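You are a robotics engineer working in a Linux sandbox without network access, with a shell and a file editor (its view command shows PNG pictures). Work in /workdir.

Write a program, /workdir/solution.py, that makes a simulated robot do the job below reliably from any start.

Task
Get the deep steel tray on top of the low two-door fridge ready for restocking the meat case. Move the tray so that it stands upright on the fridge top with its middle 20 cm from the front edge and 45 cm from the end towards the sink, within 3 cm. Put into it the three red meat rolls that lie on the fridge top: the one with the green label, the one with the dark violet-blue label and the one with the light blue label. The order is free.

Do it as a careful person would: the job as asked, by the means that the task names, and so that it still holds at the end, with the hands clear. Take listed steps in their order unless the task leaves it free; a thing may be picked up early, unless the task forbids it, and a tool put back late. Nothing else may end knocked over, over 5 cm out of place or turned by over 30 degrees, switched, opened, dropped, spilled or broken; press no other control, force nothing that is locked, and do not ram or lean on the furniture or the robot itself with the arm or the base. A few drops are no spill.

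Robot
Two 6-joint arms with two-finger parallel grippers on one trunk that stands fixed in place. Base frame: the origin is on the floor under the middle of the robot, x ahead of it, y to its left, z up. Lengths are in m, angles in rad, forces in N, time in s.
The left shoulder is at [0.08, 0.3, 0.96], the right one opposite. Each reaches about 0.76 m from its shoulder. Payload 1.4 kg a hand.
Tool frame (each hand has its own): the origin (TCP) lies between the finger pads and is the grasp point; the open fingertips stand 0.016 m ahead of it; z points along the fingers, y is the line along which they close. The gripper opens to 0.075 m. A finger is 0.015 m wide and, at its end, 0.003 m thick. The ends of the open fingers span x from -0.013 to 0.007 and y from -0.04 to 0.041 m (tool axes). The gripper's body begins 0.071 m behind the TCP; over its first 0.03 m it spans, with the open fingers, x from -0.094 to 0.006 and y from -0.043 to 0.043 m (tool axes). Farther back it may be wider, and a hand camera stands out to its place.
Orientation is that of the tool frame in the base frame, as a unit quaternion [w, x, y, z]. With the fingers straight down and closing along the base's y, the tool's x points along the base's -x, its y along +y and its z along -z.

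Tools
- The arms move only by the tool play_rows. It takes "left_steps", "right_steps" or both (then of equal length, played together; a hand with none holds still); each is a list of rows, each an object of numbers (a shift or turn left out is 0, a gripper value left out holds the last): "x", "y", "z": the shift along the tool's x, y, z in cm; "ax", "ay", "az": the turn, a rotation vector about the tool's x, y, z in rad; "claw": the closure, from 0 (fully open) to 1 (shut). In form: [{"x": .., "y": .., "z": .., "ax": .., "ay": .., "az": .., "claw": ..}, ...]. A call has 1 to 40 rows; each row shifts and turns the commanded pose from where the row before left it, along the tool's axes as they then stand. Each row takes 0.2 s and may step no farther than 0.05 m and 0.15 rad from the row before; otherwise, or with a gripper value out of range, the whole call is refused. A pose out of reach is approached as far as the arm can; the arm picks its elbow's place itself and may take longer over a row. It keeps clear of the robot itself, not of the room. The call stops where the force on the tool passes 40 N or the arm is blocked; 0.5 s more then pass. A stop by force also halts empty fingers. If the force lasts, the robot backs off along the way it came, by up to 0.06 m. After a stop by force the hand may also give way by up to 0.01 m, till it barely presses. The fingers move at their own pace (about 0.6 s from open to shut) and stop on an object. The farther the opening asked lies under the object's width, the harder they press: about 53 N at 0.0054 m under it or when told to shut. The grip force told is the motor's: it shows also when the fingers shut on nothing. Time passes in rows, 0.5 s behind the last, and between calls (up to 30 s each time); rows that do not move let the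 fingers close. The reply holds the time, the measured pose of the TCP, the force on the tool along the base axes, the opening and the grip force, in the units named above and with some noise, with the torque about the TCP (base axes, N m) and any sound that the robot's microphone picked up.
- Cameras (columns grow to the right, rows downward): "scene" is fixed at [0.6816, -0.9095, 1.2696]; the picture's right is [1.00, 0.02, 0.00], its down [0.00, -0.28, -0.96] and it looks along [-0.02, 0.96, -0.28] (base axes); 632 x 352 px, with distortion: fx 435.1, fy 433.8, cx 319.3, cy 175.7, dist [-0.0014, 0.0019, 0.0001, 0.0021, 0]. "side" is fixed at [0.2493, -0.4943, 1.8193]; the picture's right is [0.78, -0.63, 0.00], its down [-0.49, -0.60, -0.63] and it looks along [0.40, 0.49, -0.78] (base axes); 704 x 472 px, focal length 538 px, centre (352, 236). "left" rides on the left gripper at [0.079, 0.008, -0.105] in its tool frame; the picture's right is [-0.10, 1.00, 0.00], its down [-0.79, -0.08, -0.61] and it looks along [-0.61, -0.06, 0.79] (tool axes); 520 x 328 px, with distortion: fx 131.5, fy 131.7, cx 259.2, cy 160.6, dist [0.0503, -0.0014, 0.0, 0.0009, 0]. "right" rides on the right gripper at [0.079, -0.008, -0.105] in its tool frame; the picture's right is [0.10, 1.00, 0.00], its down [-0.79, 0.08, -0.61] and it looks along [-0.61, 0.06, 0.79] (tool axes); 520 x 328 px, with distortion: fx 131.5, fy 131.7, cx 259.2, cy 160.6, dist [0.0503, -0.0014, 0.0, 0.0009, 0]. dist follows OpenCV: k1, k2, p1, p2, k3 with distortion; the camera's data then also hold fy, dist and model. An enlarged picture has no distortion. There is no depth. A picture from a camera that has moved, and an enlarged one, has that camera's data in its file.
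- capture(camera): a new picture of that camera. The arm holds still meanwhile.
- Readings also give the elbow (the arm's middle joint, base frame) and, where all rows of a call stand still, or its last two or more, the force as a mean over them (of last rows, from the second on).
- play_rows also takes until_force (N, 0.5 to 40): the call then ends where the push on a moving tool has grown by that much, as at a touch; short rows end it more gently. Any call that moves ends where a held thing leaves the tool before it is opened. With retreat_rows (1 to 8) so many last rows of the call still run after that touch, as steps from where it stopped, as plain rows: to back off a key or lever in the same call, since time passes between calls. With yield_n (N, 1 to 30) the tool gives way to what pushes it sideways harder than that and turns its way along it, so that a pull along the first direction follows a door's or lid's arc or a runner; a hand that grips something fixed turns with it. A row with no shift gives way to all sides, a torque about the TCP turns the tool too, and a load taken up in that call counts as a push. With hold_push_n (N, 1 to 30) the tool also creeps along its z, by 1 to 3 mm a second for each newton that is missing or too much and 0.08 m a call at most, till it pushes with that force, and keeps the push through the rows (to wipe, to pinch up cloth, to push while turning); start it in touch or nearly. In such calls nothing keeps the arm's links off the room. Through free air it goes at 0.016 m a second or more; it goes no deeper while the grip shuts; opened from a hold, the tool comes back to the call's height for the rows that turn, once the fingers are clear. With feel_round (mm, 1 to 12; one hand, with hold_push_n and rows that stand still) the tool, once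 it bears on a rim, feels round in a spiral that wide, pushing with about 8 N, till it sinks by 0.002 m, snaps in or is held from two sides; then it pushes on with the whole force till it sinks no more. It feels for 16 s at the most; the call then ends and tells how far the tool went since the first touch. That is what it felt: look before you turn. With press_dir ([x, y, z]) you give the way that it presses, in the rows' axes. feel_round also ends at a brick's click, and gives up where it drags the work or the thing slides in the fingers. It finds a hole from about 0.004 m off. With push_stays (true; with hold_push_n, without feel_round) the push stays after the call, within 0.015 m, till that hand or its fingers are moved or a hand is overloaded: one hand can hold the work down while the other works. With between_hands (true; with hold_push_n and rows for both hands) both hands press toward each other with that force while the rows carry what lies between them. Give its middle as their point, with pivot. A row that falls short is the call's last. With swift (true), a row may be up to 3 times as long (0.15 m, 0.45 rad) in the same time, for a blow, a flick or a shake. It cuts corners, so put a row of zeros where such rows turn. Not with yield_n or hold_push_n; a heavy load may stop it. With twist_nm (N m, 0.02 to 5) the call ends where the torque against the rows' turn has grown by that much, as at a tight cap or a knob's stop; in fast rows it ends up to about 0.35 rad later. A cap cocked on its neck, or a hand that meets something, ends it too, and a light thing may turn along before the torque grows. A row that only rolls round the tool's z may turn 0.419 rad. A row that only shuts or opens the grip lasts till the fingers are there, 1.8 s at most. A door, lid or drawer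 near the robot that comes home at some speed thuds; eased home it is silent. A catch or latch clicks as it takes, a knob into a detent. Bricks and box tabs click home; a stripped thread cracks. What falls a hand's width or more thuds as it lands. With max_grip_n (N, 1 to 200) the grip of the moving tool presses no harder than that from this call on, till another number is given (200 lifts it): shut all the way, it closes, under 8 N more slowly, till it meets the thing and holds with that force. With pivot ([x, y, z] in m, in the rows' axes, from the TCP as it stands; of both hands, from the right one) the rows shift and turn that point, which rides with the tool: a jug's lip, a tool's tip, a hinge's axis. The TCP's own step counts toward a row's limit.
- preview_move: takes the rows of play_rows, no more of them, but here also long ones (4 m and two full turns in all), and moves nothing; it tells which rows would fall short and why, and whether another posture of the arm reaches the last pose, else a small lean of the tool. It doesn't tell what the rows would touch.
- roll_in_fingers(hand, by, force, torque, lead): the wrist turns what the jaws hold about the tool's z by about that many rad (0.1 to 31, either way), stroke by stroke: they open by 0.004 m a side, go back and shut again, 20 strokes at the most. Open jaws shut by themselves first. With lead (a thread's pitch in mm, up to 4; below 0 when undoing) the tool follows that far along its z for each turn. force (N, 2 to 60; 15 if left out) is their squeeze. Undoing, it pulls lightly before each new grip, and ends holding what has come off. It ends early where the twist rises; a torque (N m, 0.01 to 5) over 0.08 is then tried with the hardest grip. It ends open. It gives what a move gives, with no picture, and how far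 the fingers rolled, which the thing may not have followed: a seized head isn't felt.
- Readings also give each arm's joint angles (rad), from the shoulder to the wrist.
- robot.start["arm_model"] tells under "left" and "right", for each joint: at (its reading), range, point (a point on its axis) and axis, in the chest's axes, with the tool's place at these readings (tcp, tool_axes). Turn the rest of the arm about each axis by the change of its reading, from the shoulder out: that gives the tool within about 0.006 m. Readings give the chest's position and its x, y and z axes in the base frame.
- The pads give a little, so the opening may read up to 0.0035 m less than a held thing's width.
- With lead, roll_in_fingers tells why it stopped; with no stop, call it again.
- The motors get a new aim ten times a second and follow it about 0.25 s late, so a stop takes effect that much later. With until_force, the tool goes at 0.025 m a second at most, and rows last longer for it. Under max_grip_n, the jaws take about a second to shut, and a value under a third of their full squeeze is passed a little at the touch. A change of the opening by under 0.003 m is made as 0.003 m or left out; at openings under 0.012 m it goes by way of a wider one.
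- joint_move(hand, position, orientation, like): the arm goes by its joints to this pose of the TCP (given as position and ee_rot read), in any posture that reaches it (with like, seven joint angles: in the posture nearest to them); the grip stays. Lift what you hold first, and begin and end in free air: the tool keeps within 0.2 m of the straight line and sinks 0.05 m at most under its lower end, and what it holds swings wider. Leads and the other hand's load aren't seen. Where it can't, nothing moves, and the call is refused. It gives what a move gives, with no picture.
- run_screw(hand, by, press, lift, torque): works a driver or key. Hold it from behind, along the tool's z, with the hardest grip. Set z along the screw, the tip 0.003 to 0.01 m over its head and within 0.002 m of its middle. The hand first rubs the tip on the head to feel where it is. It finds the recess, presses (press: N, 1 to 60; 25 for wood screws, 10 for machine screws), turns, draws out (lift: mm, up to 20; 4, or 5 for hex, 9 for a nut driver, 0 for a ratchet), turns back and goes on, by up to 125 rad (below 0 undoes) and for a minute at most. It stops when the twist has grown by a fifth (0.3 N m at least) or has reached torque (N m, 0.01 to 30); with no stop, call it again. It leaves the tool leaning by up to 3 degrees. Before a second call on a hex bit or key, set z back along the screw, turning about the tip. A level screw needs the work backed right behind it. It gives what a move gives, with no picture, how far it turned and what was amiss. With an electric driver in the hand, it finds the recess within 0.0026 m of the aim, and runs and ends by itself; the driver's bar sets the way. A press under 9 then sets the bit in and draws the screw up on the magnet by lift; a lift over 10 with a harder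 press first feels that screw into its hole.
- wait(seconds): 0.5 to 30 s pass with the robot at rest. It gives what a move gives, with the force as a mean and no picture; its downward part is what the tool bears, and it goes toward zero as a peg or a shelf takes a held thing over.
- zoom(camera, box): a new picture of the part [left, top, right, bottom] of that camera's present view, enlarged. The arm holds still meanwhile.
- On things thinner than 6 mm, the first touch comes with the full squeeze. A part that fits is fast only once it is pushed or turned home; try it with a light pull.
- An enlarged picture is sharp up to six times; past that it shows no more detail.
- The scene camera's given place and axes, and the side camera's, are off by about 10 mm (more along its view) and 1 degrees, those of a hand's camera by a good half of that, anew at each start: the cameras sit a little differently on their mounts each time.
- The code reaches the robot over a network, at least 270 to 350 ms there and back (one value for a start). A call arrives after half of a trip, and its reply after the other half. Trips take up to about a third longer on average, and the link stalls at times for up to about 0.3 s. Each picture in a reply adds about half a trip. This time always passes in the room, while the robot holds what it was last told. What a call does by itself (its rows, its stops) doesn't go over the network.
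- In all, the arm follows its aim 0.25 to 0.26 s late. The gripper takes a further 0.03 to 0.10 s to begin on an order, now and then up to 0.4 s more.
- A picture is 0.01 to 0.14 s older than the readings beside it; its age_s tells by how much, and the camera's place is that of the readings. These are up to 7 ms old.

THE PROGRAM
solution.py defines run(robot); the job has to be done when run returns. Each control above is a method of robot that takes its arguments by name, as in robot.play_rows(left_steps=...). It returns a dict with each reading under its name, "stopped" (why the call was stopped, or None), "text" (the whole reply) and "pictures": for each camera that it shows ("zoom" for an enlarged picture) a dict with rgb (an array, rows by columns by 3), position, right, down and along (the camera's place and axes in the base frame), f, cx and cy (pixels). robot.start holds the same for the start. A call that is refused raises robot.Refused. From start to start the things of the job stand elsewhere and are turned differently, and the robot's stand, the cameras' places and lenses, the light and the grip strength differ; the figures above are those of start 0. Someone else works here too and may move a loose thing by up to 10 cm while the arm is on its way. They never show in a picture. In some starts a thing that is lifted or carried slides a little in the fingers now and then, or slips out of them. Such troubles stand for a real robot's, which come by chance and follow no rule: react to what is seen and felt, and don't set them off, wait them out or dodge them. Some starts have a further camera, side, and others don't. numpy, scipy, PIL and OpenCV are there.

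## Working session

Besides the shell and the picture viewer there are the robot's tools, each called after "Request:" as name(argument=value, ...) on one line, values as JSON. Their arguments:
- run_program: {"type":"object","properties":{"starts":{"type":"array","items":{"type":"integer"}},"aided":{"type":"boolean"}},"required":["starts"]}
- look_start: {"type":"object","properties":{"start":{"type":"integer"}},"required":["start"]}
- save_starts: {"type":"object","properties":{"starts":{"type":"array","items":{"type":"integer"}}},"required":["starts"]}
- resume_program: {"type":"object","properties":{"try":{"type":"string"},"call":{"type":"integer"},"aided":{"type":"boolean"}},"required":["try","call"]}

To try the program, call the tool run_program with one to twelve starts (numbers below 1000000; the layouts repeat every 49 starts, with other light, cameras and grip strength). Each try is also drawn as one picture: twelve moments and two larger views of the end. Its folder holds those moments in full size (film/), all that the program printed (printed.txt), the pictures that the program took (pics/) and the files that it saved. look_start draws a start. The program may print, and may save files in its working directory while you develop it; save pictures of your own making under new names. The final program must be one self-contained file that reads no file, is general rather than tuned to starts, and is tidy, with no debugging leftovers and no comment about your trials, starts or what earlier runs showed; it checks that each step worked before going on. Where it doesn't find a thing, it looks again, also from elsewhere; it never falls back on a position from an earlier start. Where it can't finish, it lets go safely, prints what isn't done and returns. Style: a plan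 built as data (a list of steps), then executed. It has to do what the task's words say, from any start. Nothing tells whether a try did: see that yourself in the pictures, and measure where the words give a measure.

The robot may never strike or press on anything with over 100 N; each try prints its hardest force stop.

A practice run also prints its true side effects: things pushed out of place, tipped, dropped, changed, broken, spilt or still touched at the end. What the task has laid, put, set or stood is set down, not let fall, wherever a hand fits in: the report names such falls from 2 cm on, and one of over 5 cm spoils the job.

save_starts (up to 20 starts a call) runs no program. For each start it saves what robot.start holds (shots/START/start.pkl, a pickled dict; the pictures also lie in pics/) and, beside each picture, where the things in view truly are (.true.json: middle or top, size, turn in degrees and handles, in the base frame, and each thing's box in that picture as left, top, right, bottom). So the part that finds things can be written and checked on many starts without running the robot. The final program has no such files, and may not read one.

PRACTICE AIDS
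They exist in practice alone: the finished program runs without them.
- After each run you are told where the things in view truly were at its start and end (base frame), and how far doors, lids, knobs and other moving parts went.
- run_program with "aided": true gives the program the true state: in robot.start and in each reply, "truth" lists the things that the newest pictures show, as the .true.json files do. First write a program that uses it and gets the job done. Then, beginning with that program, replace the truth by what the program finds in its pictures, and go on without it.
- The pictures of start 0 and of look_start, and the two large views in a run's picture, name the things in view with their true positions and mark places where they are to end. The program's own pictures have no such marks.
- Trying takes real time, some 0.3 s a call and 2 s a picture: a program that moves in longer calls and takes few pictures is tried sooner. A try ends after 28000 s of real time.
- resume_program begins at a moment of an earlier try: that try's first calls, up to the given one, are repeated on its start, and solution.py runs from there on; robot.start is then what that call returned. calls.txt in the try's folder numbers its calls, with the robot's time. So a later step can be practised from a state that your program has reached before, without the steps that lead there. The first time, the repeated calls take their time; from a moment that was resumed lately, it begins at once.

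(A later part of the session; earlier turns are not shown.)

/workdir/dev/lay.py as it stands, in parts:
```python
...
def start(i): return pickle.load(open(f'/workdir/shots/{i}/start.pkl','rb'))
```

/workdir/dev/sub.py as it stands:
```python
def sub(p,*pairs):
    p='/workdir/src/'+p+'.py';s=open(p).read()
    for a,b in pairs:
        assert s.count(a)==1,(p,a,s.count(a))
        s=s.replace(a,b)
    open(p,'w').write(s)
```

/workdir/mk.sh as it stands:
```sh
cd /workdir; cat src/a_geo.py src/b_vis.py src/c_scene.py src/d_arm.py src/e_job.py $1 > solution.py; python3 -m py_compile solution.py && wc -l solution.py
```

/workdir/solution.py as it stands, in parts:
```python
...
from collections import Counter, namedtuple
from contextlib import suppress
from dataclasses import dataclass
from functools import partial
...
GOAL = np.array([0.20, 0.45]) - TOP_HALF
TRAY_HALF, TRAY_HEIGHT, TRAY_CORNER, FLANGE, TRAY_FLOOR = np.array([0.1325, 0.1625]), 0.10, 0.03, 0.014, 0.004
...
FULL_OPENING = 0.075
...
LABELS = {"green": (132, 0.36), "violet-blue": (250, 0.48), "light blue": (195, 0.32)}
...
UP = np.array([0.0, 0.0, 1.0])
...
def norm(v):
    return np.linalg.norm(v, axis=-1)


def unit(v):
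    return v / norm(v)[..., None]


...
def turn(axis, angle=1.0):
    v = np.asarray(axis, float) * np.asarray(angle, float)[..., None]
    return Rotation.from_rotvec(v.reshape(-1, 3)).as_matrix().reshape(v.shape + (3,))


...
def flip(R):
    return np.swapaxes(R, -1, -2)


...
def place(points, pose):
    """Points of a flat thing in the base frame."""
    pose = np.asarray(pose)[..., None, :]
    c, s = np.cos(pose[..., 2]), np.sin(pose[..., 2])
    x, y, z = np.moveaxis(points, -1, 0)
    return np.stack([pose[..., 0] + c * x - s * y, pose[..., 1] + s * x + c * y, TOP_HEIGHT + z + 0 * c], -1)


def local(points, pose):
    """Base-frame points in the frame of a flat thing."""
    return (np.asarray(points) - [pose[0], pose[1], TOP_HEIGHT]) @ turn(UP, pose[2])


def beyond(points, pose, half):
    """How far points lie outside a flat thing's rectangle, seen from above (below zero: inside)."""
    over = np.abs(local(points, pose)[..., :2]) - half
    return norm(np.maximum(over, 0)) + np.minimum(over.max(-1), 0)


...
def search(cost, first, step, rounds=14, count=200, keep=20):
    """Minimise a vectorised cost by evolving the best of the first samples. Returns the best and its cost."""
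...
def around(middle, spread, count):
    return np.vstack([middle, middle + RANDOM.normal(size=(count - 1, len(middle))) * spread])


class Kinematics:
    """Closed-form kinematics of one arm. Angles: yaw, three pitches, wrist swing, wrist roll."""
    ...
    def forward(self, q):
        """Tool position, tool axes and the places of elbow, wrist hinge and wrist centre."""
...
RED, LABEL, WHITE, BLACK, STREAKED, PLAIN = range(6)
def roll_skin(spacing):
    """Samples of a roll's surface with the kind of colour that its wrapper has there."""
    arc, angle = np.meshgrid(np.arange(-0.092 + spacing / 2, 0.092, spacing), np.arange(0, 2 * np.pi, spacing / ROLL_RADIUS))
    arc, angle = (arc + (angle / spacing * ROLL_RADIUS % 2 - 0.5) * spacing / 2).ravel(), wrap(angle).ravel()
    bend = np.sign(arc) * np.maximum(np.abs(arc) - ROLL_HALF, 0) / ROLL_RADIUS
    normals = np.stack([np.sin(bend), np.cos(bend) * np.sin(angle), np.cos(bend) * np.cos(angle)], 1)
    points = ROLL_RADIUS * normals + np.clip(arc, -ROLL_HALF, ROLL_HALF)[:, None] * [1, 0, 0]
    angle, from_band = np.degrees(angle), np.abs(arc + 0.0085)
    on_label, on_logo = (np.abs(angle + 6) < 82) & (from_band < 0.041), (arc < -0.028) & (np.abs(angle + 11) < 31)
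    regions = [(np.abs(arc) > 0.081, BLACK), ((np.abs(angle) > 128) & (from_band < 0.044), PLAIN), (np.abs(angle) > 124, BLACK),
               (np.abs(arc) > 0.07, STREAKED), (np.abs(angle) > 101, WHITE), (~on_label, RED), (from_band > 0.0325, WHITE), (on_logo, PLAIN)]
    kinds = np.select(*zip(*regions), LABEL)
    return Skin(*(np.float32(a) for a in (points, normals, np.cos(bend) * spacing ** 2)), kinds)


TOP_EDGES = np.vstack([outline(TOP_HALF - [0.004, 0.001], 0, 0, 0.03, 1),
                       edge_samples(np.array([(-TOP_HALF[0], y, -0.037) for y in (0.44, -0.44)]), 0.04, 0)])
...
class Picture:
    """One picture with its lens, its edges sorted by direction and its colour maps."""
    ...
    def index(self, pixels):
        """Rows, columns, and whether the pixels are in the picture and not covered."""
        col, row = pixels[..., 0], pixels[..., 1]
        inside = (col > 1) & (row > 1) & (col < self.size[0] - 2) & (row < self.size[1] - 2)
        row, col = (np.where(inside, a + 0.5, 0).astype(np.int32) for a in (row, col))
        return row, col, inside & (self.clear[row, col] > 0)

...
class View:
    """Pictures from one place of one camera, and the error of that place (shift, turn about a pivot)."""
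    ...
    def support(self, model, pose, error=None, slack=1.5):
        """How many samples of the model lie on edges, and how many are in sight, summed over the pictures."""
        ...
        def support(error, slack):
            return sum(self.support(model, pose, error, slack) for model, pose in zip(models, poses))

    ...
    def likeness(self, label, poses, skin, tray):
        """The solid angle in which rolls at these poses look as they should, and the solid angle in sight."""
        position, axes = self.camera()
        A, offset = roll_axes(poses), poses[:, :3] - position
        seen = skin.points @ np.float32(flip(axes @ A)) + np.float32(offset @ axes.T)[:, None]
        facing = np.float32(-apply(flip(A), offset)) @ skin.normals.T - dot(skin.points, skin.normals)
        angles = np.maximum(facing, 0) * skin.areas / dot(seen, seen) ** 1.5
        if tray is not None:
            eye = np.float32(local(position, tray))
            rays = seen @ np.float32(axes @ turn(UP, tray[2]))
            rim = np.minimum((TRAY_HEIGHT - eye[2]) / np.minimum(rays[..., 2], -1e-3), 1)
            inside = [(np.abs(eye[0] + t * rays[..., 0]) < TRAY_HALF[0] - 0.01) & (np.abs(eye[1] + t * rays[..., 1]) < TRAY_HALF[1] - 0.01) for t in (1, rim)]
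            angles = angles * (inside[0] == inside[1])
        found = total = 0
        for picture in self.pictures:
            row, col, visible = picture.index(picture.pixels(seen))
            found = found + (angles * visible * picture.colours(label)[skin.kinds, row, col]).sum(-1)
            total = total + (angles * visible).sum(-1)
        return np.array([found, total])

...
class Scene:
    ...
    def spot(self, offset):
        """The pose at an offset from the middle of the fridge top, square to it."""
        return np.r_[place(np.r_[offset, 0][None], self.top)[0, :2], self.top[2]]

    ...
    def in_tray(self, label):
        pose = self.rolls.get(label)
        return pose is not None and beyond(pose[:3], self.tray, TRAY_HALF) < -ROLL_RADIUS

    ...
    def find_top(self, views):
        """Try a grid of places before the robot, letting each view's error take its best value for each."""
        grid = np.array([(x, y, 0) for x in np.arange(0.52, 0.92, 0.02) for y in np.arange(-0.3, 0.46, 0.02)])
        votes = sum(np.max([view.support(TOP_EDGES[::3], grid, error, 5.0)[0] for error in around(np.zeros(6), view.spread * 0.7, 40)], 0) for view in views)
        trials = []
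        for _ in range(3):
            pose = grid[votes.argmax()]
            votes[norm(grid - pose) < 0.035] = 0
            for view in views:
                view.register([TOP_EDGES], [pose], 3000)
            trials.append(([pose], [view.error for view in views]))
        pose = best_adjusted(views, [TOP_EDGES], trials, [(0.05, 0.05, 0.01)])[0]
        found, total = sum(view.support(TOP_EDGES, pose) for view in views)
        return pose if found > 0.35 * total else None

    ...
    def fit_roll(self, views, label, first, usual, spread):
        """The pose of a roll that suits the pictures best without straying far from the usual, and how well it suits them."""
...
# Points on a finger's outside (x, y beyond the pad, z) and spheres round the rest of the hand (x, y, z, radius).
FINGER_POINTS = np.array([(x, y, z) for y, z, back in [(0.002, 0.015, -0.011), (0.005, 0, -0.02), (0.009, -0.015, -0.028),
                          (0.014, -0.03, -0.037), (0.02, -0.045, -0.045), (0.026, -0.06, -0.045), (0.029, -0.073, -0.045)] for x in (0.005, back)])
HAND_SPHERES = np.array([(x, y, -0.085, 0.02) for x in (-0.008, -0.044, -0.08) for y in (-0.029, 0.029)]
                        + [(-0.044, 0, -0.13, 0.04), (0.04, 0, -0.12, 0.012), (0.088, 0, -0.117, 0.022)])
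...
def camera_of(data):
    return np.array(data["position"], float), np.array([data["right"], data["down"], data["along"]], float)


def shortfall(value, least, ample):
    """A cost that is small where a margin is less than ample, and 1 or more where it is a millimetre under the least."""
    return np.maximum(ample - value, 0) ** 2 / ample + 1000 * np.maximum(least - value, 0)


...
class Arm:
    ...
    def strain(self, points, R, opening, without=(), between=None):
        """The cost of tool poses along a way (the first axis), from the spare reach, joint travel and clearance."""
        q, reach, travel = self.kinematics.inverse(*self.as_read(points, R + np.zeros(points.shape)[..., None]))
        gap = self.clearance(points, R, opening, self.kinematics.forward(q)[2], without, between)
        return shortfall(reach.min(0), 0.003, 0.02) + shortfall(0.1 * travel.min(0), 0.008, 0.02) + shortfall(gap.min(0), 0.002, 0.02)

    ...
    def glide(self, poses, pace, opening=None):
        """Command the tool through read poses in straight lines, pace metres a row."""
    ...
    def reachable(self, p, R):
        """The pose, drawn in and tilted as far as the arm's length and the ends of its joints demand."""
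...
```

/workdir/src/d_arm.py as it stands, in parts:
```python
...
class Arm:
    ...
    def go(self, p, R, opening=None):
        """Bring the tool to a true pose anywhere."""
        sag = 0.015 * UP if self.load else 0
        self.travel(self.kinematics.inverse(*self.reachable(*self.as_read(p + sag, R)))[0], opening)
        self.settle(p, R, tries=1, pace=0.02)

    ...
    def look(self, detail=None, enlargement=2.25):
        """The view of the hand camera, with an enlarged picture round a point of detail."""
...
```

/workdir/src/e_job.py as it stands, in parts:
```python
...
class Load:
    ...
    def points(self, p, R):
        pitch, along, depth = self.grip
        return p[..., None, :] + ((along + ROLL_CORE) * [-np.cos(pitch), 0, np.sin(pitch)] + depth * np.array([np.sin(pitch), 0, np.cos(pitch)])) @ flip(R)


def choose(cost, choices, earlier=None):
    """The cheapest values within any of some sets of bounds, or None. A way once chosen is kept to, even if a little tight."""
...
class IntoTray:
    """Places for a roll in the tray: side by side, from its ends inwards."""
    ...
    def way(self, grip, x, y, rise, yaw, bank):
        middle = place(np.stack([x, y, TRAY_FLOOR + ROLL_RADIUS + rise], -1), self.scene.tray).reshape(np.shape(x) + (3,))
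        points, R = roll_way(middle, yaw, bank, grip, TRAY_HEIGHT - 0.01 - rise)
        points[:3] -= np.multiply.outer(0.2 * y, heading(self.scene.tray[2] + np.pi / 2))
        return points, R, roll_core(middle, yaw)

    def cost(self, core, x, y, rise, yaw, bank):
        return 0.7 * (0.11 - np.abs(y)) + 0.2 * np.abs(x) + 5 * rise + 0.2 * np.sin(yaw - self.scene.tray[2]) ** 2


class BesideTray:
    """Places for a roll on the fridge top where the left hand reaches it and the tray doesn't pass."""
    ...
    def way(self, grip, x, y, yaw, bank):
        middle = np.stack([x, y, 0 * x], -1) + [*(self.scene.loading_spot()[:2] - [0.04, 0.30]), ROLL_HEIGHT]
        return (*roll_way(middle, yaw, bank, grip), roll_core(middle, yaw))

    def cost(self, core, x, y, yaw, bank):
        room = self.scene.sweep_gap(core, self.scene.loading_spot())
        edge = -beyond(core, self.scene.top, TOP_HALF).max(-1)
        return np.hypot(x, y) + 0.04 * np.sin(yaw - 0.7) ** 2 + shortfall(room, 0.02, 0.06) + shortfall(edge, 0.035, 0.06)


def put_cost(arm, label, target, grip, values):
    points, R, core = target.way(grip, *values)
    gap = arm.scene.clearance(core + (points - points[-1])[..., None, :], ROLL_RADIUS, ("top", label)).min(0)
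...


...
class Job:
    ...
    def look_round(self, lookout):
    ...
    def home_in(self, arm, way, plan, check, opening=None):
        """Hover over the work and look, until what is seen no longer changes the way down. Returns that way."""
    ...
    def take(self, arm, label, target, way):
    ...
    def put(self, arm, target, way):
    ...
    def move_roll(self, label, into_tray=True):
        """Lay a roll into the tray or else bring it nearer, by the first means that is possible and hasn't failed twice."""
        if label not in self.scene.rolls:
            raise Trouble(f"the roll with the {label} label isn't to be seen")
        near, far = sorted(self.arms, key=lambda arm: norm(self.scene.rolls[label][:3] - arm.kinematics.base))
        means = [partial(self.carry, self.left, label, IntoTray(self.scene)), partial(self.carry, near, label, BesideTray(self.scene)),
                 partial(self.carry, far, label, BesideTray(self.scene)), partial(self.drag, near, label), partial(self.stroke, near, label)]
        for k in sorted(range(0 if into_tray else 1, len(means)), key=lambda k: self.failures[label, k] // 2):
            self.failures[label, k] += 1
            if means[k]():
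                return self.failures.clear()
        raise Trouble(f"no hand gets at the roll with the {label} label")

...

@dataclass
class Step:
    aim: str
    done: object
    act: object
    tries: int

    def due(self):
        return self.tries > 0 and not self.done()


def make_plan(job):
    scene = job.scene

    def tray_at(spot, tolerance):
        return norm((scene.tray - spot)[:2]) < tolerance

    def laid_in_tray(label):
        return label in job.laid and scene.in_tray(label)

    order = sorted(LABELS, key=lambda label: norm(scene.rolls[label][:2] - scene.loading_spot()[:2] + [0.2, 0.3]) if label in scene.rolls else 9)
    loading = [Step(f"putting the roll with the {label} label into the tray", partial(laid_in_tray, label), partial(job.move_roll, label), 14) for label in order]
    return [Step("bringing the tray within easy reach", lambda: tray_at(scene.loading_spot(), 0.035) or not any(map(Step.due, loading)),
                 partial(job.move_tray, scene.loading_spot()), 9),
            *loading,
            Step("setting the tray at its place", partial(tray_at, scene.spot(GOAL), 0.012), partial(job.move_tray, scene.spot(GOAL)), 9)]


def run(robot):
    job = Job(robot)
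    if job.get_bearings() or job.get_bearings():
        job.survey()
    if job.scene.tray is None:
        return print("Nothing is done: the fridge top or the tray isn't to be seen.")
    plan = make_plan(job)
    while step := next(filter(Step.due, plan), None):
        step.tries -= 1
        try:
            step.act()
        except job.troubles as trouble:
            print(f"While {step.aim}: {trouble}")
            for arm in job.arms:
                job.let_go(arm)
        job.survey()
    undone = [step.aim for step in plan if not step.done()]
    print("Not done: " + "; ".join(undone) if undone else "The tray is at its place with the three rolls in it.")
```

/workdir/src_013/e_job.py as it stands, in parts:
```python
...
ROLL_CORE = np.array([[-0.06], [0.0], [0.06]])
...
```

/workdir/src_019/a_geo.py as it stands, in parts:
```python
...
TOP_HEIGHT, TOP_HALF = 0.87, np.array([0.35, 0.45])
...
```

```bash
cd /workdir && for f in src/*.py; do awk -v f=$f 'length>135{print f":"NR": "$0}' $f; done
```

```text
src/a_geo.py:110:         pool, costs = np.vstack([pool, first]), np.concatenate([costs] + [cost(part) for part in np.array_split(first, len(first) // 500 + 1)])
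src/b_vis.py:49:                (np.abs(arc) > 0.07, STREAKED), (np.abs(angle) > 101, WHITE), (~on_label, RED), (from_band > 0.0325, WHITE), (on_logo, PLAIN)]
src/b_vis.py:109:             floor = max(0.8, 2.5 * np.percentile(strength[(grey >= np.percentile(grey, 30)) & (grey <= max(240, np.median(grey)))], 35))
src/b_vis.py:113:             a, b, c = (map_coordinates(strength, [row + k * way[:, 1], col + k * way[:, 0]], order=1, mode="nearest") for k in (-1, 0, 1))
src/b_vis.py:153:             maps = [2.5 * red - 1 - 0.5 * coloured + 0.5 * dark, 2.3 * own - 0.4 - 0.9 * coloured + 0.3 * bright, 0.6 * bright - 0.2 - 0.3 * coloured - 0.5 * dark,
src/b_vis.py:204:         starts = [self.error] + [search(partial(cost, slack=4.0), part, self.spread, rounds=8, count=120)[0] for part in np.array_split(first, 3)]
src/b_vis.py:221:             inside = [(np.abs(eye[0] + t * rays[..., 0]) < TRAY_HALF[0] - 0.01) & (np.abs(eye[1] + t * rays[..., 1]) < TRAY_HALF[1] - 0.01) for t in (1, rim)]
src/b_vis.py:280:         results.append((merit - 0.5 * sum(norm(view.error / view.spread) ** 2 for view in views), poses, [view.error for view in views]))
src/c_scene.py:42:             aside = np.abs(beyond(points, self.tray, TRAY_HALF - FLANGE / 2) - 0.04 * np.minimum(above, 0)) - FLANGE / 2 + 0.04 * np.minimum(above, 0)
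src/c_scene.py:53:         votes = sum(np.max([view.support(TOP_EDGES[::3], grid, error, 5.0)[0] for error in around(np.zeros(6), view.spread * 0.7, 40)], 0) for view in views)
src/c_scene.py:70:             trials = [([self.top, pose], [view.error for view in views]) for start in starts for pose in around(start, [0.008, 0.012, 0.03], count)]
src/c_scene.py:89:         near, far = (search(partial(cost, slack=1.5), around(start, spread / 10, 200), spread / 15) for start in (self.tray, elsewhere))
src/c_scene.py:132:         fits = [self.fit_roll([view], label, around(usual, 1.5 * spread, 800), usual, spread) for usual in (np.r_[middle, yaw + k * np.pi, 0, 0] for k in (0, 1))]
src/d_arm.py:5:                           (0.014, -0.03, -0.037), (0.02, -0.045, -0.045), (0.026, -0.06, -0.045), (0.029, -0.073, -0.045)] for x in (0.005, back)])
src/d_arm.py:46:         self.told, self.kinematics = (Kinematics(robot.start["arm_model"][side], np.array(robot.start["chest position"])) for _ in range(2))
src/d_arm.py:55:         return np.array(self.reading[f"{self.side}_position"]), Rotation.from_quat(np.roll(self.reading[f"{self.side}_ee_rot"], -1)).as_matrix()
src/d_arm.py:88:         fingers, hand = (p[..., None, :] + points @ flip(R) for points in (np.vstack([finger, finger * [1, -1, 1]]), HAND_SPHERES[:, :3]))
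src/d_arm.py:149:             q = np.vstack([np.linspace(a, b, int(np.ceil(np.abs(b - a).max() / 0.06)) + 1)[1:] for a, b in zip(corners, corners[1:])] + [goal])
src/d_arm.py:170:             self.reading = self.robot.joint_move(hand=self.side, position=p.tolist(), orientation=np.roll(Rotation.from_matrix(R).as_quat(), 1).tolist(),
src/d_arm.py:191:         self.glide([self.reachable(start + step, self.command[1]) for step in (-0.04 * way.axes[:, 2], way.points[0] - way.points[-1])], 0.012)
src/e_job.py:18:         return p[..., None, :] + ((along + ROLL_CORE) * [-np.cos(pitch), 0, np.sin(pitch)] + depth * np.array([np.sin(pitch), 0, np.cos(pitch)])) @ flip(R)
src/e_job.py:88:     return arm.strain(points, R, FULL_OPENING, [label]) + shortfall(gap, 0.002, 0.015) + 0.02 * values[-1] ** 2 + target.cost(core, *values)
src/e_job.py:106:         own = arm.strain(*way(pitch, along, depth, yaw, bank), FULL_OPENING, between=label) + 0.02 * (pitch ** 2 + bank ** 2) + 3 * np.abs(depth + 0.005)
src/e_job.py:131:         return arm.strain(points, R, 0, between=label) + shortfall(shank, -0.004, 0.002) + 0.4 * np.abs(along) - 0.08 * behind + 0.02 * pitch ** 2
src/e_job.py:150:         rim = outward * (half - FLANGE / 2) + np.asarray(along)[..., None] * sideways * (half - TRAY_CORNER - 0.015) + (TRAY_HEIGHT - 0.01) * UP
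src/e_job.py:158:         return (arm.strain(points, R, FULL_OPENING, between="tray") + arm.strain(end, R, FULL_OPENING, ["tray", *LABELS]) + 0.02 * pitch ** 2 + 0.06 * bank ** 2
src/e_job.py:162:     values = choose(cost, [[(wall - 0.1, wall + 0.1), (-1, 1), (-4, 4), (-0.7, 0.7), (-0.55, 0.55), (0.3, 1)] for wall in walls], earlier)
src/e_job.py:192:         self.scene.top = top = self.scene.find_top(rounds[-1] + [View([Picture(data)], *camera_of(data), camera_of(data)[0], (0.01, 0.015))])
src/e_job.py:304:                  partial(self.carry, far, label, BesideTray(self.scene)), partial(self.drag, near, label), partial(self.stroke, near, label)]
src/e_job.py:368:     order = sorted(LABELS, key=lambda label: norm(scene.rolls[label][:2] - scene.loading_spot()[:2] + [0.2, 0.3]) if label in scene.rolls else 9)
src/e_job.py:369:     loading = [Step(f"putting the roll with the {label} label into the tray", partial(laid_in_tray, label), partial(job.move_roll, label), 14) for label in order]
src/e_job.py:370:     return [Step("bringing the tray within easy reach", lambda: tray_at(scene.loading_spot(), 0.035) or not any(map(Step.due, loading)),
src/e_job.py:373:             Step("setting the tray at its place", partial(tray_at, scene.spot(GOAL), 0.012), partial(job.move_tray, scene.spot(GOAL)), 9)]
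```

```bash
cd /workdir && cp -r src src_023 && cd dev && python3 - <<'EOF'
from sub import sub
sub('a_geo',
("""        pool, costs = np.vstack([pool, first]), np.concatenate([costs] + [cost(part) for part in np.array_split(first, len(first) // 500 + 1)])
""","""        pool = np.vstack([pool, first])
        costs = np.concatenate([costs, *map(cost, np.array_split(first, len(first) // 500 + 1))])
"""))
sub('b_vis',
("""    regions = [(np.abs(arc) > 0.081, BLACK), ((np.abs(angle) > 128) & (from_band < 0.044), PLAIN), (np.abs(angle) > 124, BLACK),
               (np.abs(arc) > 0.07, STREAKED), (np.abs(angle) > 101, WHITE), (~on_label, RED), (from_band > 0.0325, WHITE), (on_logo, PLAIN)]
""","""    regions = [(np.abs(arc) > 0.081, BLACK), ((np.abs(angle) > 128) & (from_band < 0.044), PLAIN), (np.abs(angle) > 124, BLACK),
               (np.abs(arc) > 0.07, STREAKED), (np.abs(angle) > 101, WHITE), (~on_label, RED), (from_band > 0.0325, WHITE),
               (on_logo, PLAIN)]
"""),
("""            floor = max(0.8, 2.5 * np.percentile(strength[(grey >= np.percentile(grey, 30)) & (grey <= max(240, np.median(grey)))], 35))
""","""            well_lit = (grey >= np.percentile(grey, 30)) & (grey <= max(240, np.median(grey)))
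            floor = max(0.8, 2.5 * np.percentile(strength[well_lit], 35))
"""),
("""            a, b, c = (map_coordinates(strength, [row + k * way[:, 1], col + k * way[:, 0]], order=1, mode="nearest") for k in (-1, 0, 1))
""","""            a, b, c = (map_coordinates(strength, [row, col] + k * way.T[::-1], order=1, mode="nearest") for k in (-1, 0, 1))
"""),
("""            maps = [2.5 * red - 1 - 0.5 * coloured + 0.5 * dark, 2.3 * own - 0.4 - 0.9 * coloured + 0.3 * bright, 0.6 * bright - 0.2 - 0.3 * coloured - 0.5 * dark,
                    1.2 * dark - 0.4 - 0.4 * coloured, 1.2 * (red + dark) - 0.4 - 0.4 * (coloured - red), -0.5 * coloured]
            self.colour_maps[label] = np.stack([cv2.GaussianBlur(m, (0, 0), 0.8) for m in maps])
""","""            maps = {RED: 2.5 * red - 1 - 0.5 * coloured + 0.5 * dark,
                    LABEL: 2.3 * own - 0.4 - 0.9 * coloured + 0.3 * bright,
                    WHITE: 0.6 * bright - 0.2 - 0.3 * coloured - 0.5 * dark,
                    BLACK: 1.2 * dark - 0.4 - 0.4 * coloured,
                    STREAKED: 1.2 * (red + dark) - 0.4 - 0.4 * (coloured - red),
                    PLAIN: -0.5 * coloured}
            self.colour_maps[label] = np.stack([cv2.GaussianBlur(maps[kind], (0, 0), 0.8) for kind in sorted(maps)])
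"""),
("""        starts = [self.error] + [search(partial(cost, slack=4.0), part, self.spread, rounds=8, count=120)[0] for part in np.array_split(first, 3)]
""","""        starts = [self.error]
        starts += [search(partial(cost, slack=4.0), part, self.spread, rounds=8, count=120)[0] for part in np.array_split(first, 3)]
"""),
("""        if tray is not None:
            eye = np.float32(local(position, tray))
            rays = seen @ np.float32(axes @ turn(UP, tray[2]))
            rim = np.minimum((TRAY_HEIGHT - eye[2]) / np.minimum(rays[..., 2], -1e-3), 1)
            inside = [(np.abs(eye[0] + t * rays[..., 0]) < TRAY_HALF[0] - 0.01) & (np.abs(eye[1] + t * rays[..., 1]) < TRAY_HALF[1] - 0.01) for t in (1, rim)]
            angles = angles * (inside[0] == inside[1])
""","""        eye, rays = np.float32(local(position, tray)), seen @ np.float32(axes @ turn(UP, tray[2]))
        rim = np.minimum((TRAY_HEIGHT - eye[2]) / np.minimum(rays[..., 2], -1e-3), 1)
        inside = [(np.abs(eye[0] + t * rays[..., 0]) < TRAY_HALF[0] - 0.01) & (np.abs(eye[1] + t * rays[..., 1]) < TRAY_HALF[1] - 0.01)
                  for t in (1, rim)]
        angles = angles * (inside[0] == inside[1])    # what lies behind a wall of the tray is hidden
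"""),
("""        results.append((merit - 0.5 * sum(norm(view.error / view.spread) ** 2 for view in views), poses, [view.error for view in views]))
""","""        merit -= 0.5 * sum(norm(view.error / view.spread) ** 2 for view in views)
        results.append((merit, poses, [view.error for view in views]))
"""))
sub('c_scene',
("""            aside = np.abs(beyond(points, self.tray, TRAY_HALF - FLANGE / 2) - 0.04 * np.minimum(above, 0)) - FLANGE / 2 + 0.04 * np.minimum(above, 0)
""","""            taper = 0.04 * np.minimum(above, 0)
            aside = np.abs(beyond(points, self.tray, TRAY_HALF - FLANGE / 2) - taper) - FLANGE / 2 + taper
"""),
("""        grid = np.array([(x, y, 0) for x in np.arange(0.52, 0.92, 0.02) for y in np.arange(-0.3, 0.46, 0.02)])
        votes = sum(np.max([view.support(TOP_EDGES[::3], grid, error, 5.0)[0] for error in around(np.zeros(6), view.spread * 0.7, 40)], 0) for view in views)
        trials = []
""","""        grid = np.array([(x, y, 0) for x in np.arange(0.52, 0.92, 0.02) for y in np.arange(-0.3, 0.46, 0.02)])
        votes, trials = 0, []
        for view in views:
            errors = around(np.zeros(6), view.spread * 0.7, 40)
            votes += np.max([view.support(TOP_EDGES[::3], grid, error, 5.0)[0] for error in errors], 0)
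"""),
("""            trials = [([self.top, pose], [view.error for view in views]) for start in starts for pose in around(start, [0.008, 0.012, 0.03], count)]
""","""            errors = [view.error for view in views]
            trials = [([self.top, pose], errors) for start in starts for pose in around(start, [0.008, 0.012, 0.03], count)]
"""),
("""        near, far = (search(partial(cost, slack=1.5), around(start, spread / 10, 200), spread / 15) for start in (self.tray, elsewhere))
""","""        near, far = (search(partial(cost, slack=1.5), around(pose, spread / 10, 200), spread / 15) for pose in (self.tray, elsewhere))
"""),
("""        fits = [self.fit_roll([view], label, around(usual, 1.5 * spread, 800), usual, spread) for usual in (np.r_[middle, yaw + k * np.pi, 0, 0] for k in (0, 1))]
""","""        fits = [self.fit_roll([view], label, around(usual, 1.5 * spread, 800), usual, spread)
                for usual in (np.r_[middle, yaw, 0, 0], np.r_[middle, yaw + np.pi, 0, 0])]
"""))
sub('d_arm',
("""FINGER_POINTS = np.array([(x, y, z) for y, z, back in [(0.002, 0.015, -0.011), (0.005, 0, -0.02), (0.009, -0.015, -0.028),
                          (0.014, -0.03, -0.037), (0.02, -0.045, -0.045), (0.026, -0.06, -0.045), (0.029, -0.073, -0.045)] for x in (0.005, back)])
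""","""FINGER_BACK = np.array([(-0.011, 0.002, 0.015), (-0.02, 0.005, 0), (-0.028, 0.009, -0.015), (-0.037, 0.014, -0.03),
                        (-0.045, 0.02, -0.045), (-0.045, 0.026, -0.06), (-0.045, 0.029, -0.073)])
FINGER_POINTS = np.vstack([FINGER_BACK, FINGER_BACK * [0, 1, 1] + [0.005, 0, 0]])
"""),
("""        self.told, self.kinematics = (Kinematics(robot.start["arm_model"][side], np.array(robot.start["chest position"])) for _ in range(2))
""","""        model, chest = robot.start["arm_model"][side], np.array(robot.start["chest position"])
        self.told, self.kinematics = Kinematics(model, chest), Kinematics(model, chest)    # without and with the bias
"""),
("""        return np.array(self.reading[f"{self.side}_position"]), Rotation.from_quat(np.roll(self.reading[f"{self.side}_ee_rot"], -1)).as_matrix()
""","""        w, x, y, z = self.reading[f"{self.side}_ee_rot"]
        return np.array(self.reading[f"{self.side}_position"]), Rotation.from_quat([x, y, z, w]).as_matrix()
"""),
("""        fingers, hand = (p[..., None, :] + points @ flip(R) for points in (np.vstack([finger, finger * [1, -1, 1]]), HAND_SPHERES[:, :3]))
""","""        fingers = p[..., None, :] + np.vstack([finger, finger * [1, -1, 1]]) @ flip(R)
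        hand = p[..., None, :] + HAND_SPHERES[:, :3] @ flip(R)
"""),
("""            q = np.vstack([np.linspace(a, b, int(np.ceil(np.abs(b - a).max() / 0.06)) + 1)[1:] for a, b in zip(corners, corners[1:])] + [goal])
            p, R, joints = self.kinematics.forward(q)
""","""            legs = [np.linspace(a, b, int(np.ceil(np.abs(b - a).max() / 0.06)) + 1)[1:] for a, b in zip(corners, corners[1:])]
            p, R, joints = self.kinematics.forward(np.vstack([*legs, goal]))
"""),
("""            self.reading = self.robot.joint_move(hand=self.side, position=p.tolist(), orientation=np.roll(Rotation.from_matrix(R).as_quat(), 1).tolist(),
""","""            x, y, z, w = Rotation.from_matrix(R).as_quat().tolist()
            self.reading = self.robot.joint_move(hand=self.side, position=p.tolist(), orientation=[w, x, y, z],
"""),
("""        self.glide([self.reachable(start + step, self.command[1]) for step in (-0.04 * way.axes[:, 2], way.points[0] - way.points[-1])], 0.012)
""","""        steps = -0.04 * way.axes[:, 2], way.points[0] - way.points[-1]
        self.glide([self.reachable(start + step, self.command[1]) for step in steps], 0.012)
"""))
sub('e_job',
("""        pitch, along, depth = self.grip
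        return p[..., None, :] + ((along + ROLL_CORE) * [-np.cos(pitch), 0, np.sin(pitch)] + depth * np.array([np.sin(pitch), 0, np.cos(pitch)])) @ flip(R)
""","""        \"\"\"Points along the roll's axis for tool poses.\"\"\"
        pitch, along, depth = self.grip
        axis, down = np.array([[-np.cos(pitch), 0, np.sin(pitch)], [np.sin(pitch), 0, np.cos(pitch)]])
        return p[..., None, :] + ((along + ROLL_CORE) * axis + depth * down) @ flip(R)
"""),
("""    return arm.strain(points, R, FULL_OPENING, [label]) + shortfall(gap, 0.002, 0.015) + 0.02 * values[-1] ** 2 + target.cost(core, *values)
""","""    strain = arm.strain(points, R, FULL_OPENING, [label]) + shortfall(gap, 0.002, 0.015)
    return strain + 0.02 * values[-1] ** 2 + target.cost(core, *values)
"""),
("""        own = arm.strain(*way(pitch, along, depth, yaw, bank), FULL_OPENING, between=label) + 0.02 * (pitch ** 2 + bank ** 2) + 3 * np.abs(depth + 0.005)
        return own + (np.abs(along) + put_cost(arm, label, target, (pitch, along, depth), put) if target else 0.3 * np.abs(along))
""","""        strain = arm.strain(*way(pitch, along, depth, yaw, bank), FULL_OPENING, between=label)
        later = put_cost(arm, label, target, (pitch, along, depth), put) + np.abs(along) if target else 0.3 * np.abs(along)
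        return strain + 0.02 * (pitch ** 2 + bank ** 2) + 3 * np.abs(depth + 0.005) + later
"""),
("""        return arm.strain(points, R, 0, between=label) + shortfall(shank, -0.004, 0.002) + 0.4 * np.abs(along) - 0.08 * behind + 0.02 * pitch ** 2
""","""        strain = arm.strain(points, R, 0, between=label) + shortfall(shank, -0.004, 0.002)
        return strain + 0.4 * np.abs(along) - 0.08 * behind + 0.02 * pitch ** 2
"""),
("""        rim = outward * (half - FLANGE / 2) + np.asarray(along)[..., None] * sideways * (half - TRAY_CORNER - 0.015) + (TRAY_HEIGHT - 0.01) * UP
""","""        rim = outward * (half - FLANGE / 2) + np.asarray(along)[..., None] * sideways * (half - TRAY_CORNER - 0.015)
        rim[..., 2] = TRAY_HEIGHT - 0.01
"""),
("""        return (arm.strain(points, R, FULL_OPENING, between="tray") + arm.strain(end, R, FULL_OPENING, ["tray", *LABELS]) + 0.02 * pitch ** 2 + 0.06 * bank ** 2
                + 0.6 * np.abs(np.cross(lever, unit(step))[:, 2]) + pulling * (lever @ unit(step)) + 0.3 * (1 - share))
""","""        strain = arm.strain(points, R, FULL_OPENING, between="tray") + arm.strain(end, R, FULL_OPENING, ["tray", *LABELS])
        leverage = 0.6 * np.abs(np.cross(lever, unit(step))[:, 2]) + pulling * (lever @ unit(step))
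        return strain + leverage + 0.02 * pitch ** 2 + 0.06 * bank ** 2 + 0.3 * (1 - share)
"""),
("""    values = choose(cost, [[(wall - 0.1, wall + 0.1), (-1, 1), (-4, 4), (-0.7, 0.7), (-0.55, 0.55), (0.3, 1)] for wall in walls], earlier)
""","""    choices = [[(wall - 0.1, wall + 0.1), (-1, 1), (-4, 4), (-0.7, 0.7), (-0.55, 0.55), (0.3, 1)] for wall in walls]
    values = choose(cost, choices, earlier)
"""),
("""        self.scene.top = top = self.scene.find_top(rounds[-1] + [View([Picture(data)], *camera_of(data), camera_of(data)[0], (0.01, 0.015))])
""","""        position, axes = camera_of(data)
        self.scene.top = top = self.scene.find_top([*rounds[-1], View([Picture(data)], position, axes, position, (0.01, 0.015))])
"""),
("""        means = [partial(self.carry, self.left, label, IntoTray(self.scene)), partial(self.carry, near, label, BesideTray(self.scene)),
                 partial(self.carry, far, label, BesideTray(self.scene)), partial(self.drag, near, label), partial(self.stroke, near, label)]
""","""        means = [partial(self.carry, self.left, label, IntoTray(self.scene)),
                 partial(self.carry, near, label, BesideTray(self.scene)),
                 partial(self.carry, far, label, BesideTray(self.scene)),
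                 partial(self.drag, near, label),
                 partial(self.stroke, near, label)]
"""))
s=open('/workdir/src/e_job.py').read()
old=s[s.index('@dataclass'):s.index('def run(')]
sub('e_job',(old,'''@dataclass
class Step:
    """An aim, the test whether it holds, the action that brings it nearer, and how often that may still be tried."""
    aim: str
    done: Callable
    act: Callable
    tries: int

    def due(self):
        return self.tries > 0 and not self.done()


def make_plan(job):
    """The steps of the job. The tray is loaded where the hand reaches all of it, and then slid to its place."""
    scene, loading_spot, goal = job.scene, job.scene.loading_spot(), job.scene.spot(GOAL)

    def tray_at(spot, tolerance):
        return norm((scene.tray - spot)[:2]) < tolerance

    def ready_to_load():
        return tray_at(loading_spot, 0.035) or not any(step.due() for step in loading)

    def laid_in_tray(label):
        return label in job.laid and scene.in_tray(label)

    def remoteness(label):
        return norm(scene.rolls[label][:2] - loading_spot[:2] + [0.2, 0.3]) if label in scene.rolls else np.inf

    loading = [Step(f"putting the {label} roll into the tray", partial(laid_in_tray, label), partial(job.move_roll, label), 14)
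               for label in sorted(LABELS, key=remoteness)]
    return [Step("bringing the tray within easy reach", ready_to_load, partial(job.move_tray, loading_spot), 9),
            *loading,
            Step("setting the tray at its place", partial(tray_at, goal, 0.012), partial(job.move_tray, goal), 9)]


'''))
sub('a_geo',("from contextlib import suppress\n","from collections.abc import Callable\nfrom contextlib import suppress\n"))
EOF
cd .. && sed -i 's/the roll with the {label} label/the {label} roll/g' src/e_job.py && sh mk.sh && awk 'length>135' solution.py; grep -n "likeness(" solution.py; sed -n '/^# -.* the job/,$p' solution.py
```

```text
1318 solution.py
401:    def likeness(self, label, poses, skin, tray):
582:            fit = sum(view.likeness(label, poses, skin, self.tray)[0] for view in views) / sum(whole)
591:        fits = [view.likeness(label, pose[None], FINE_SKIN, self.tray)[:, 0] for view in views]
# ---------------------------------------------------------------- the job

class Job:
    def __init__(self, robot):
        self.robot, self.scene = robot, Scene()
        self.arms = self.left, self.right = Arm(robot, "left", self.scene), Arm(robot, "right", self.scene)
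        self.troubles = (Trouble, robot.Refused)
        self.failures = Counter()    # of each way to handle a roll, since the last success
        self.laid = set()            # the rolls that were set down when they last left a hand
        self.watch = None            # the right hand's view from the lookout where it rests

    def look_round(self, lookout):
        for arm in self.arms:
            with suppress(*self.troubles):
                arm.park(lookout, FULL_OPENING if arm.mount is None else 0)
            if arm.mount is None:
                arm.learn_mount()
                arm.grip(ROLL_FORCE)
        views = [arm.look(np.array([0.62, 0.1, TOP_HEIGHT]), 1.8) for arm in self.arms]
        self.watch = views[-1]
        return views

    def get_bearings(self):
        """Find the fridge top, and learn each arm's bias from how the top looks from its lookouts. Tells whether that worked."""
        rounds = [self.look_round(lookout) for lookout in (2, 1, 3, 0)]
        data = self.robot.capture(camera="scene")["pictures"]["scene"]
        position, axes = camera_of(data)
        self.scene.top = top = self.scene.find_top([*rounds[-1], View([Picture(data)], position, axes, position, (0.01, 0.015))])
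        for arm, views in zip(self.arms, zip(*rounds)):
            views = [view for view in views if top is not None and view.register([TOP_EDGES], [top]) > 0.4]
            if len(views) < 2:
                return False
            adjust(views, [TOP_EDGES], [top], [(1e-4, 1e-4, 1e-4)])
            arm.learn_bias(views)
        return True

    def survey(self):
        """Find the tray and the rolls anew, also from other lookouts where something is missing."""
        for lookouts in ([0], [1, 0]):
            if self.scene.update([view for lookout in lookouts for view in self.look_round(lookout)]):
                return

    def check_roll(self, arm, label):
        """Look at the roll from nearby. It lies level, so any other height or slope is the arm's error."""
        view = arm.look()
        self.scene.last_seen.update(self.scene.rolls)
        view.register([TOP_EDGES, TRAY_EDGES], [self.scene.top, self.scene.tray], 1500)
        roll = self.scene.find_roll([view], label, 0.16, 0.006, 0.04)
        if roll is None:
            raise Trouble(f"the {label} roll isn't where it was")
        self.scene.lay(label, roll[:3], roll[3])
        arm.error = view.error + np.r_[self.scene.rolls[label][:3] - roll[:3], 0, 0, 0]

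    def check_tray(self):
        """Look with the right hand, which rests at its lookout, where the tray stands now. Returns the view."""
        view = self.right.look(np.r_[self.scene.tray[:2], TOP_HEIGHT + TRAY_HEIGHT + 0.02], 3)
        view.error = self.watch.error
        if not self.scene.track_tray(view):
            raise Trouble("the tray isn't where it was")
        return view

    def check_load(self):
        """Look where the tray stands, and how the roll in the left hand hangs over it."""
        view, load, (p, R) = self.check_tray(), self.left.load, self.left.pose()
        middle, end = load.points(p, R)[1:]
        roll = self.scene.find_held_roll(view, load.label, middle, bearing(end - middle))
        if roll is not None:
            x, _, z = roll_axes(roll)[:, 0] @ R
            load.grip = np.arctan(-z / x), *load.grip[1:]
            self.left.error[:3] += roll[:3] - middle

    def home_in(self, arm, way, plan, check, opening=None):
        """Hover over the work and look, until what is seen no longer changes the way down. Returns that way."""
        for _ in range(4):
            if way is None:
                break
            arm.go(way.points[0], way.axes, opening)
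            check()
            way = plan(way.values)
            if way and norm(way.points[0] - arm.pose()[0]) < 0.02 and angle_between(way.axes, arm.pose()[1]) < 0.2:
                return way
        raise Trouble(f"the {arm.side} hand finds no way down")

    def take(self, arm, label, target, way):
        way = self.home_in(arm, way, partial(plan_pick, arm, label, target), partial(self.check_roll, arm, label), FULL_OPENING)
        arm.descend(way, 0.012)
        arm.grip(ROLL_FORCE)
        if not arm.holds_roll():
            raise Trouble(f"the {arm.side} hand didn't get the roll")
        arm.load = Load(label, way.values[:3])
        self.laid.discard(label)
        return way

    def put(self, arm, target, way):
        arm.error = np.zeros(6)
        way = self.home_in(arm, way, partial(plan_put, arm, target), self.check_load if isinstance(target, IntoTray) else lambda: None)
        arm.descend(way, 0.025)
        if not arm.holds_roll():
            raise Trouble(f"the roll has slipped out of the {arm.side} hand")
        arm.touch_down()
        middle, end = arm.load.points(*arm.pose())[1:]
        self.scene.lay(arm.load.label, middle, bearing(end - middle))
        self.laid.add(arm.load.label)
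        arm.release()
        arm.ascend(way)

    def carry(self, arm, label, target):
        """Lift a roll and set it down at the target. Tells whether the arm has a way to."""
        if way := plan_pick(arm, label, target):
            way = self.take(arm, label, target, way)
            arm.ascend(way)
            self.put(arm, target, plan_put(arm, target, way.values[5:]))
        return bool(way)

    def drag(self, arm, label):
        """Pull a roll nearer by its end. Tells whether the arm has a way to."""
        if way := plan_pick(arm, label, None):
            way = self.take(arm, label, None, way)
            arm.slide(0.1 * arm.homeward(label))
            arm.release()
            arm.ascend(way)
        return bool(way)

    def stroke(self, arm, label):
        """Roll a roll nearer with the fingertips. Tells whether the arm has a way to."""
        if way := plan_stroke(arm, label):
            way = self.home_in(arm, way, partial(plan_stroke, arm, label), partial(self.check_roll, arm, label), 0)
            arm.descend(way, 0.02)
            arm.shift(0.01 * arm.homeward(label) - 0.025 * UP, 0.006)
            arm.shift(0.06 * arm.homeward(label), 0.008)
            arm.shift(0.06 * UP)
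        return bool(way)

    def move_roll(self, label, into_tray=True):
        """Lay a roll into the tray or else bring it nearer, by the first means that is possible and hasn't failed twice."""
        if label not in self.scene.rolls:
            raise Trouble(f"the {label} roll isn't to be seen")
        near, far = sorted(self.arms, key=lambda arm: norm(self.scene.rolls[label][:3] - arm.kinematics.base))
        means = [partial(self.carry, self.left, label, IntoTray(self.scene)),
                 partial(self.carry, near, label, BesideTray(self.scene)),
                 partial(self.carry, far, label, BesideTray(self.scene)),
                 partial(self.drag, near, label),
                 partial(self.stroke, near, label)]
        for k in sorted(range(0 if into_tray else 1, len(means)), key=lambda k: self.failures[label, k] // 2):
            self.failures[label, k] += 1
            if means[k]():
                return self.failures.clear()
        raise Trouble(f"no hand gets at the {label} roll")

    def move_tray(self, goal):
        """Slide the tray by its rim, after clearing its path."""
        scene = self.scene
        for label, roll in scene.rolls.items():
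            if not scene.in_tray(label) and scene.sweep_gap(roll_core(roll[:3], roll[3]), goal) < 0.008:
                return self.move_roll(label, into_tray=False)
        arm = self.left
        way = self.home_in(arm, plan_slide(arm, goal), partial(plan_slide, arm, goal), self.check_tray, FULL_OPENING)
        arm.descend(way, 0.012)
        arm.grip(TRAY_FORCE)
        if not 0.004 < arm.opening() < 0.025:
            raise Trouble(f"the {arm.side} hand didn't get the tray's rim")
        end = (scene.tray + way.values[-1] * (goal - scene.tray))[:2]
        for _ in range(3):
            self.check_tray()
            step = end - scene.tray[:2]
            if norm(step) < 0.008:
                break
            arm.slide(np.r_[step, 0])
            scene.shift_tray(step)
        arm.release()
        arm.ascend(way)

    def let_go(self, arm):
        """Set down what the hand still holds, and open the fingers."""
        if arm.load and arm.holds_roll():
            with suppress(*self.troubles):
                arm.rise()
                self.put(arm, BesideTray(self.scene), plan_put(arm, BesideTray(self.scene)))
        if arm.load and arm.holds_roll():
            with suppress(*self.troubles):
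                arm.touch_down()
        if arm.load or 0.003 < arm.opening() < 0.07:
            with suppress(*self.troubles):
                arm.release()


@dataclass
class Step:
    """An aim, the test whether it holds, the action that brings it nearer, and how often that may still be tried."""
    aim: str
    done: Callable
    act: Callable
    tries: int

    def due(self):
        return self.tries > 0 and not self.done()


def make_plan(job):
    """The steps of the job. The tray is loaded where the hand reaches all of it, and then slid to its place."""
    scene, loading_spot, goal = job.scene, job.scene.loading_spot(), job.scene.spot(GOAL)

    def tray_at(spot, tolerance):
        return norm((scene.tray - spot)[:2]) < tolerance

    def ready_to_load():
        return tray_at(loading_spot, 0.035) or not any(step.due() for step in loading)

    def laid_in_tray(label):
        return label in job.laid and scene.in_tray(label)

    def remoteness(label):
        return norm(scene.rolls[label][:2] - loading_spot[:2] + [0.2, 0.3]) if label in scene.rolls else np.inf

    loading = [Step(f"putting the {label} roll into the tray", partial(laid_in_tray, label), partial(job.move_roll, label), 14)
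               for label in sorted(LABELS, key=remoteness)]
    return [Step("bringing the tray within easy reach", ready_to_load, partial(job.move_tray, loading_spot), 9),
            *loading,
            Step("setting the tray at its place", partial(tray_at, goal, 0.012), partial(job.move_tray, goal), 9)]


def run(robot):
    job = Job(robot)
    if job.get_bearings() or job.get_bearings():
        job.survey()
    if job.scene.tray is None:
        return print("Nothing is done: the fridge top or the tray isn't to be seen.")
    plan = make_plan(job)
    while step := next(filter(Step.due, plan), None):
        step.tries -= 1
        try:
            step.act()
        except job.troubles as trouble:
            print(f"While {step.aim}: {trouble}")
            for arm in job.arms:
                job.let_go(arm)
        job.survey()
    undone = [step.aim for step in plan if not step.done()]
    print("Not done: " + "; ".join(undone) if undone else "The tray is at its place with the three rolls in it.")
```

```bash
cd /workdir/dev && python3 - <<'EOF'
from sub import sub
sub('e_job',
("""class Job:
    def __init__""","""class Job:
    \"\"\"What the robot can do here. Each action checks its parts as it goes, and raises Trouble where one fails.\"\"\"

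    def __init__"""),
("""    def look_round(self, lookout):
""","""    def look_round(self, lookout):
        \"\"\"The views of both hands from a lookout. The fingers are shut there, so that they hide little.\"\"\"
"""),
("arm.look(np.array([0.62, 0.1, TOP_HEIGHT]), 1.8)","arm.look(AHEAD, 1.8)"),
("""    def take(self, arm, label, target, way):
""","""    def take(self, arm, label, target, way):
        \"\"\"Grip a roll. Returns the way by which the hand came down.\"\"\"
"""),
("""    def put(self, arm, target, way):
        arm.error = np.zeros(6)
        way = self.home_in(arm, way, partial(plan_put, arm, target), self.check_load if isinstance(target, IntoTray) else lambda: None)
""","""    def put(self, arm, target, way):
        \"\"\"Lower the held roll until it rests, and let it go.\"\"\"
        arm.error = np.zeros(6)
        check = self.check_load if isinstance(target, IntoTray) else lambda: None
        way = self.home_in(arm, way, partial(plan_put, arm, target), check)
"""),
("""def run(robot):
""","""def run(robot):
    \"\"\"Work on the first step of the plan that doesn't hold, and look again after each action.\"\"\"
"""))
sub('d_arm',("BIAS_SPREAD = np.array([0.014, 0.014, 0.018, 0.07, 0.045, 0.05, 0.01, 0.01, 0.006])\n",
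"""AHEAD = np.array([0.62, 0.1, TOP_HEIGHT])    # the point round which the pictures from there are enlarged

# How far the six joint readings (rad) and the arm's place (m) may be off.
BIAS_SPREAD = np.array([0.014, 0.014, 0.018, 0.07, 0.045, 0.05, 0.01, 0.01, 0.006])
"""))
EOF
cd .. && sh mk.sh dev/dbg.py
```

```text
1451 solution.py
```

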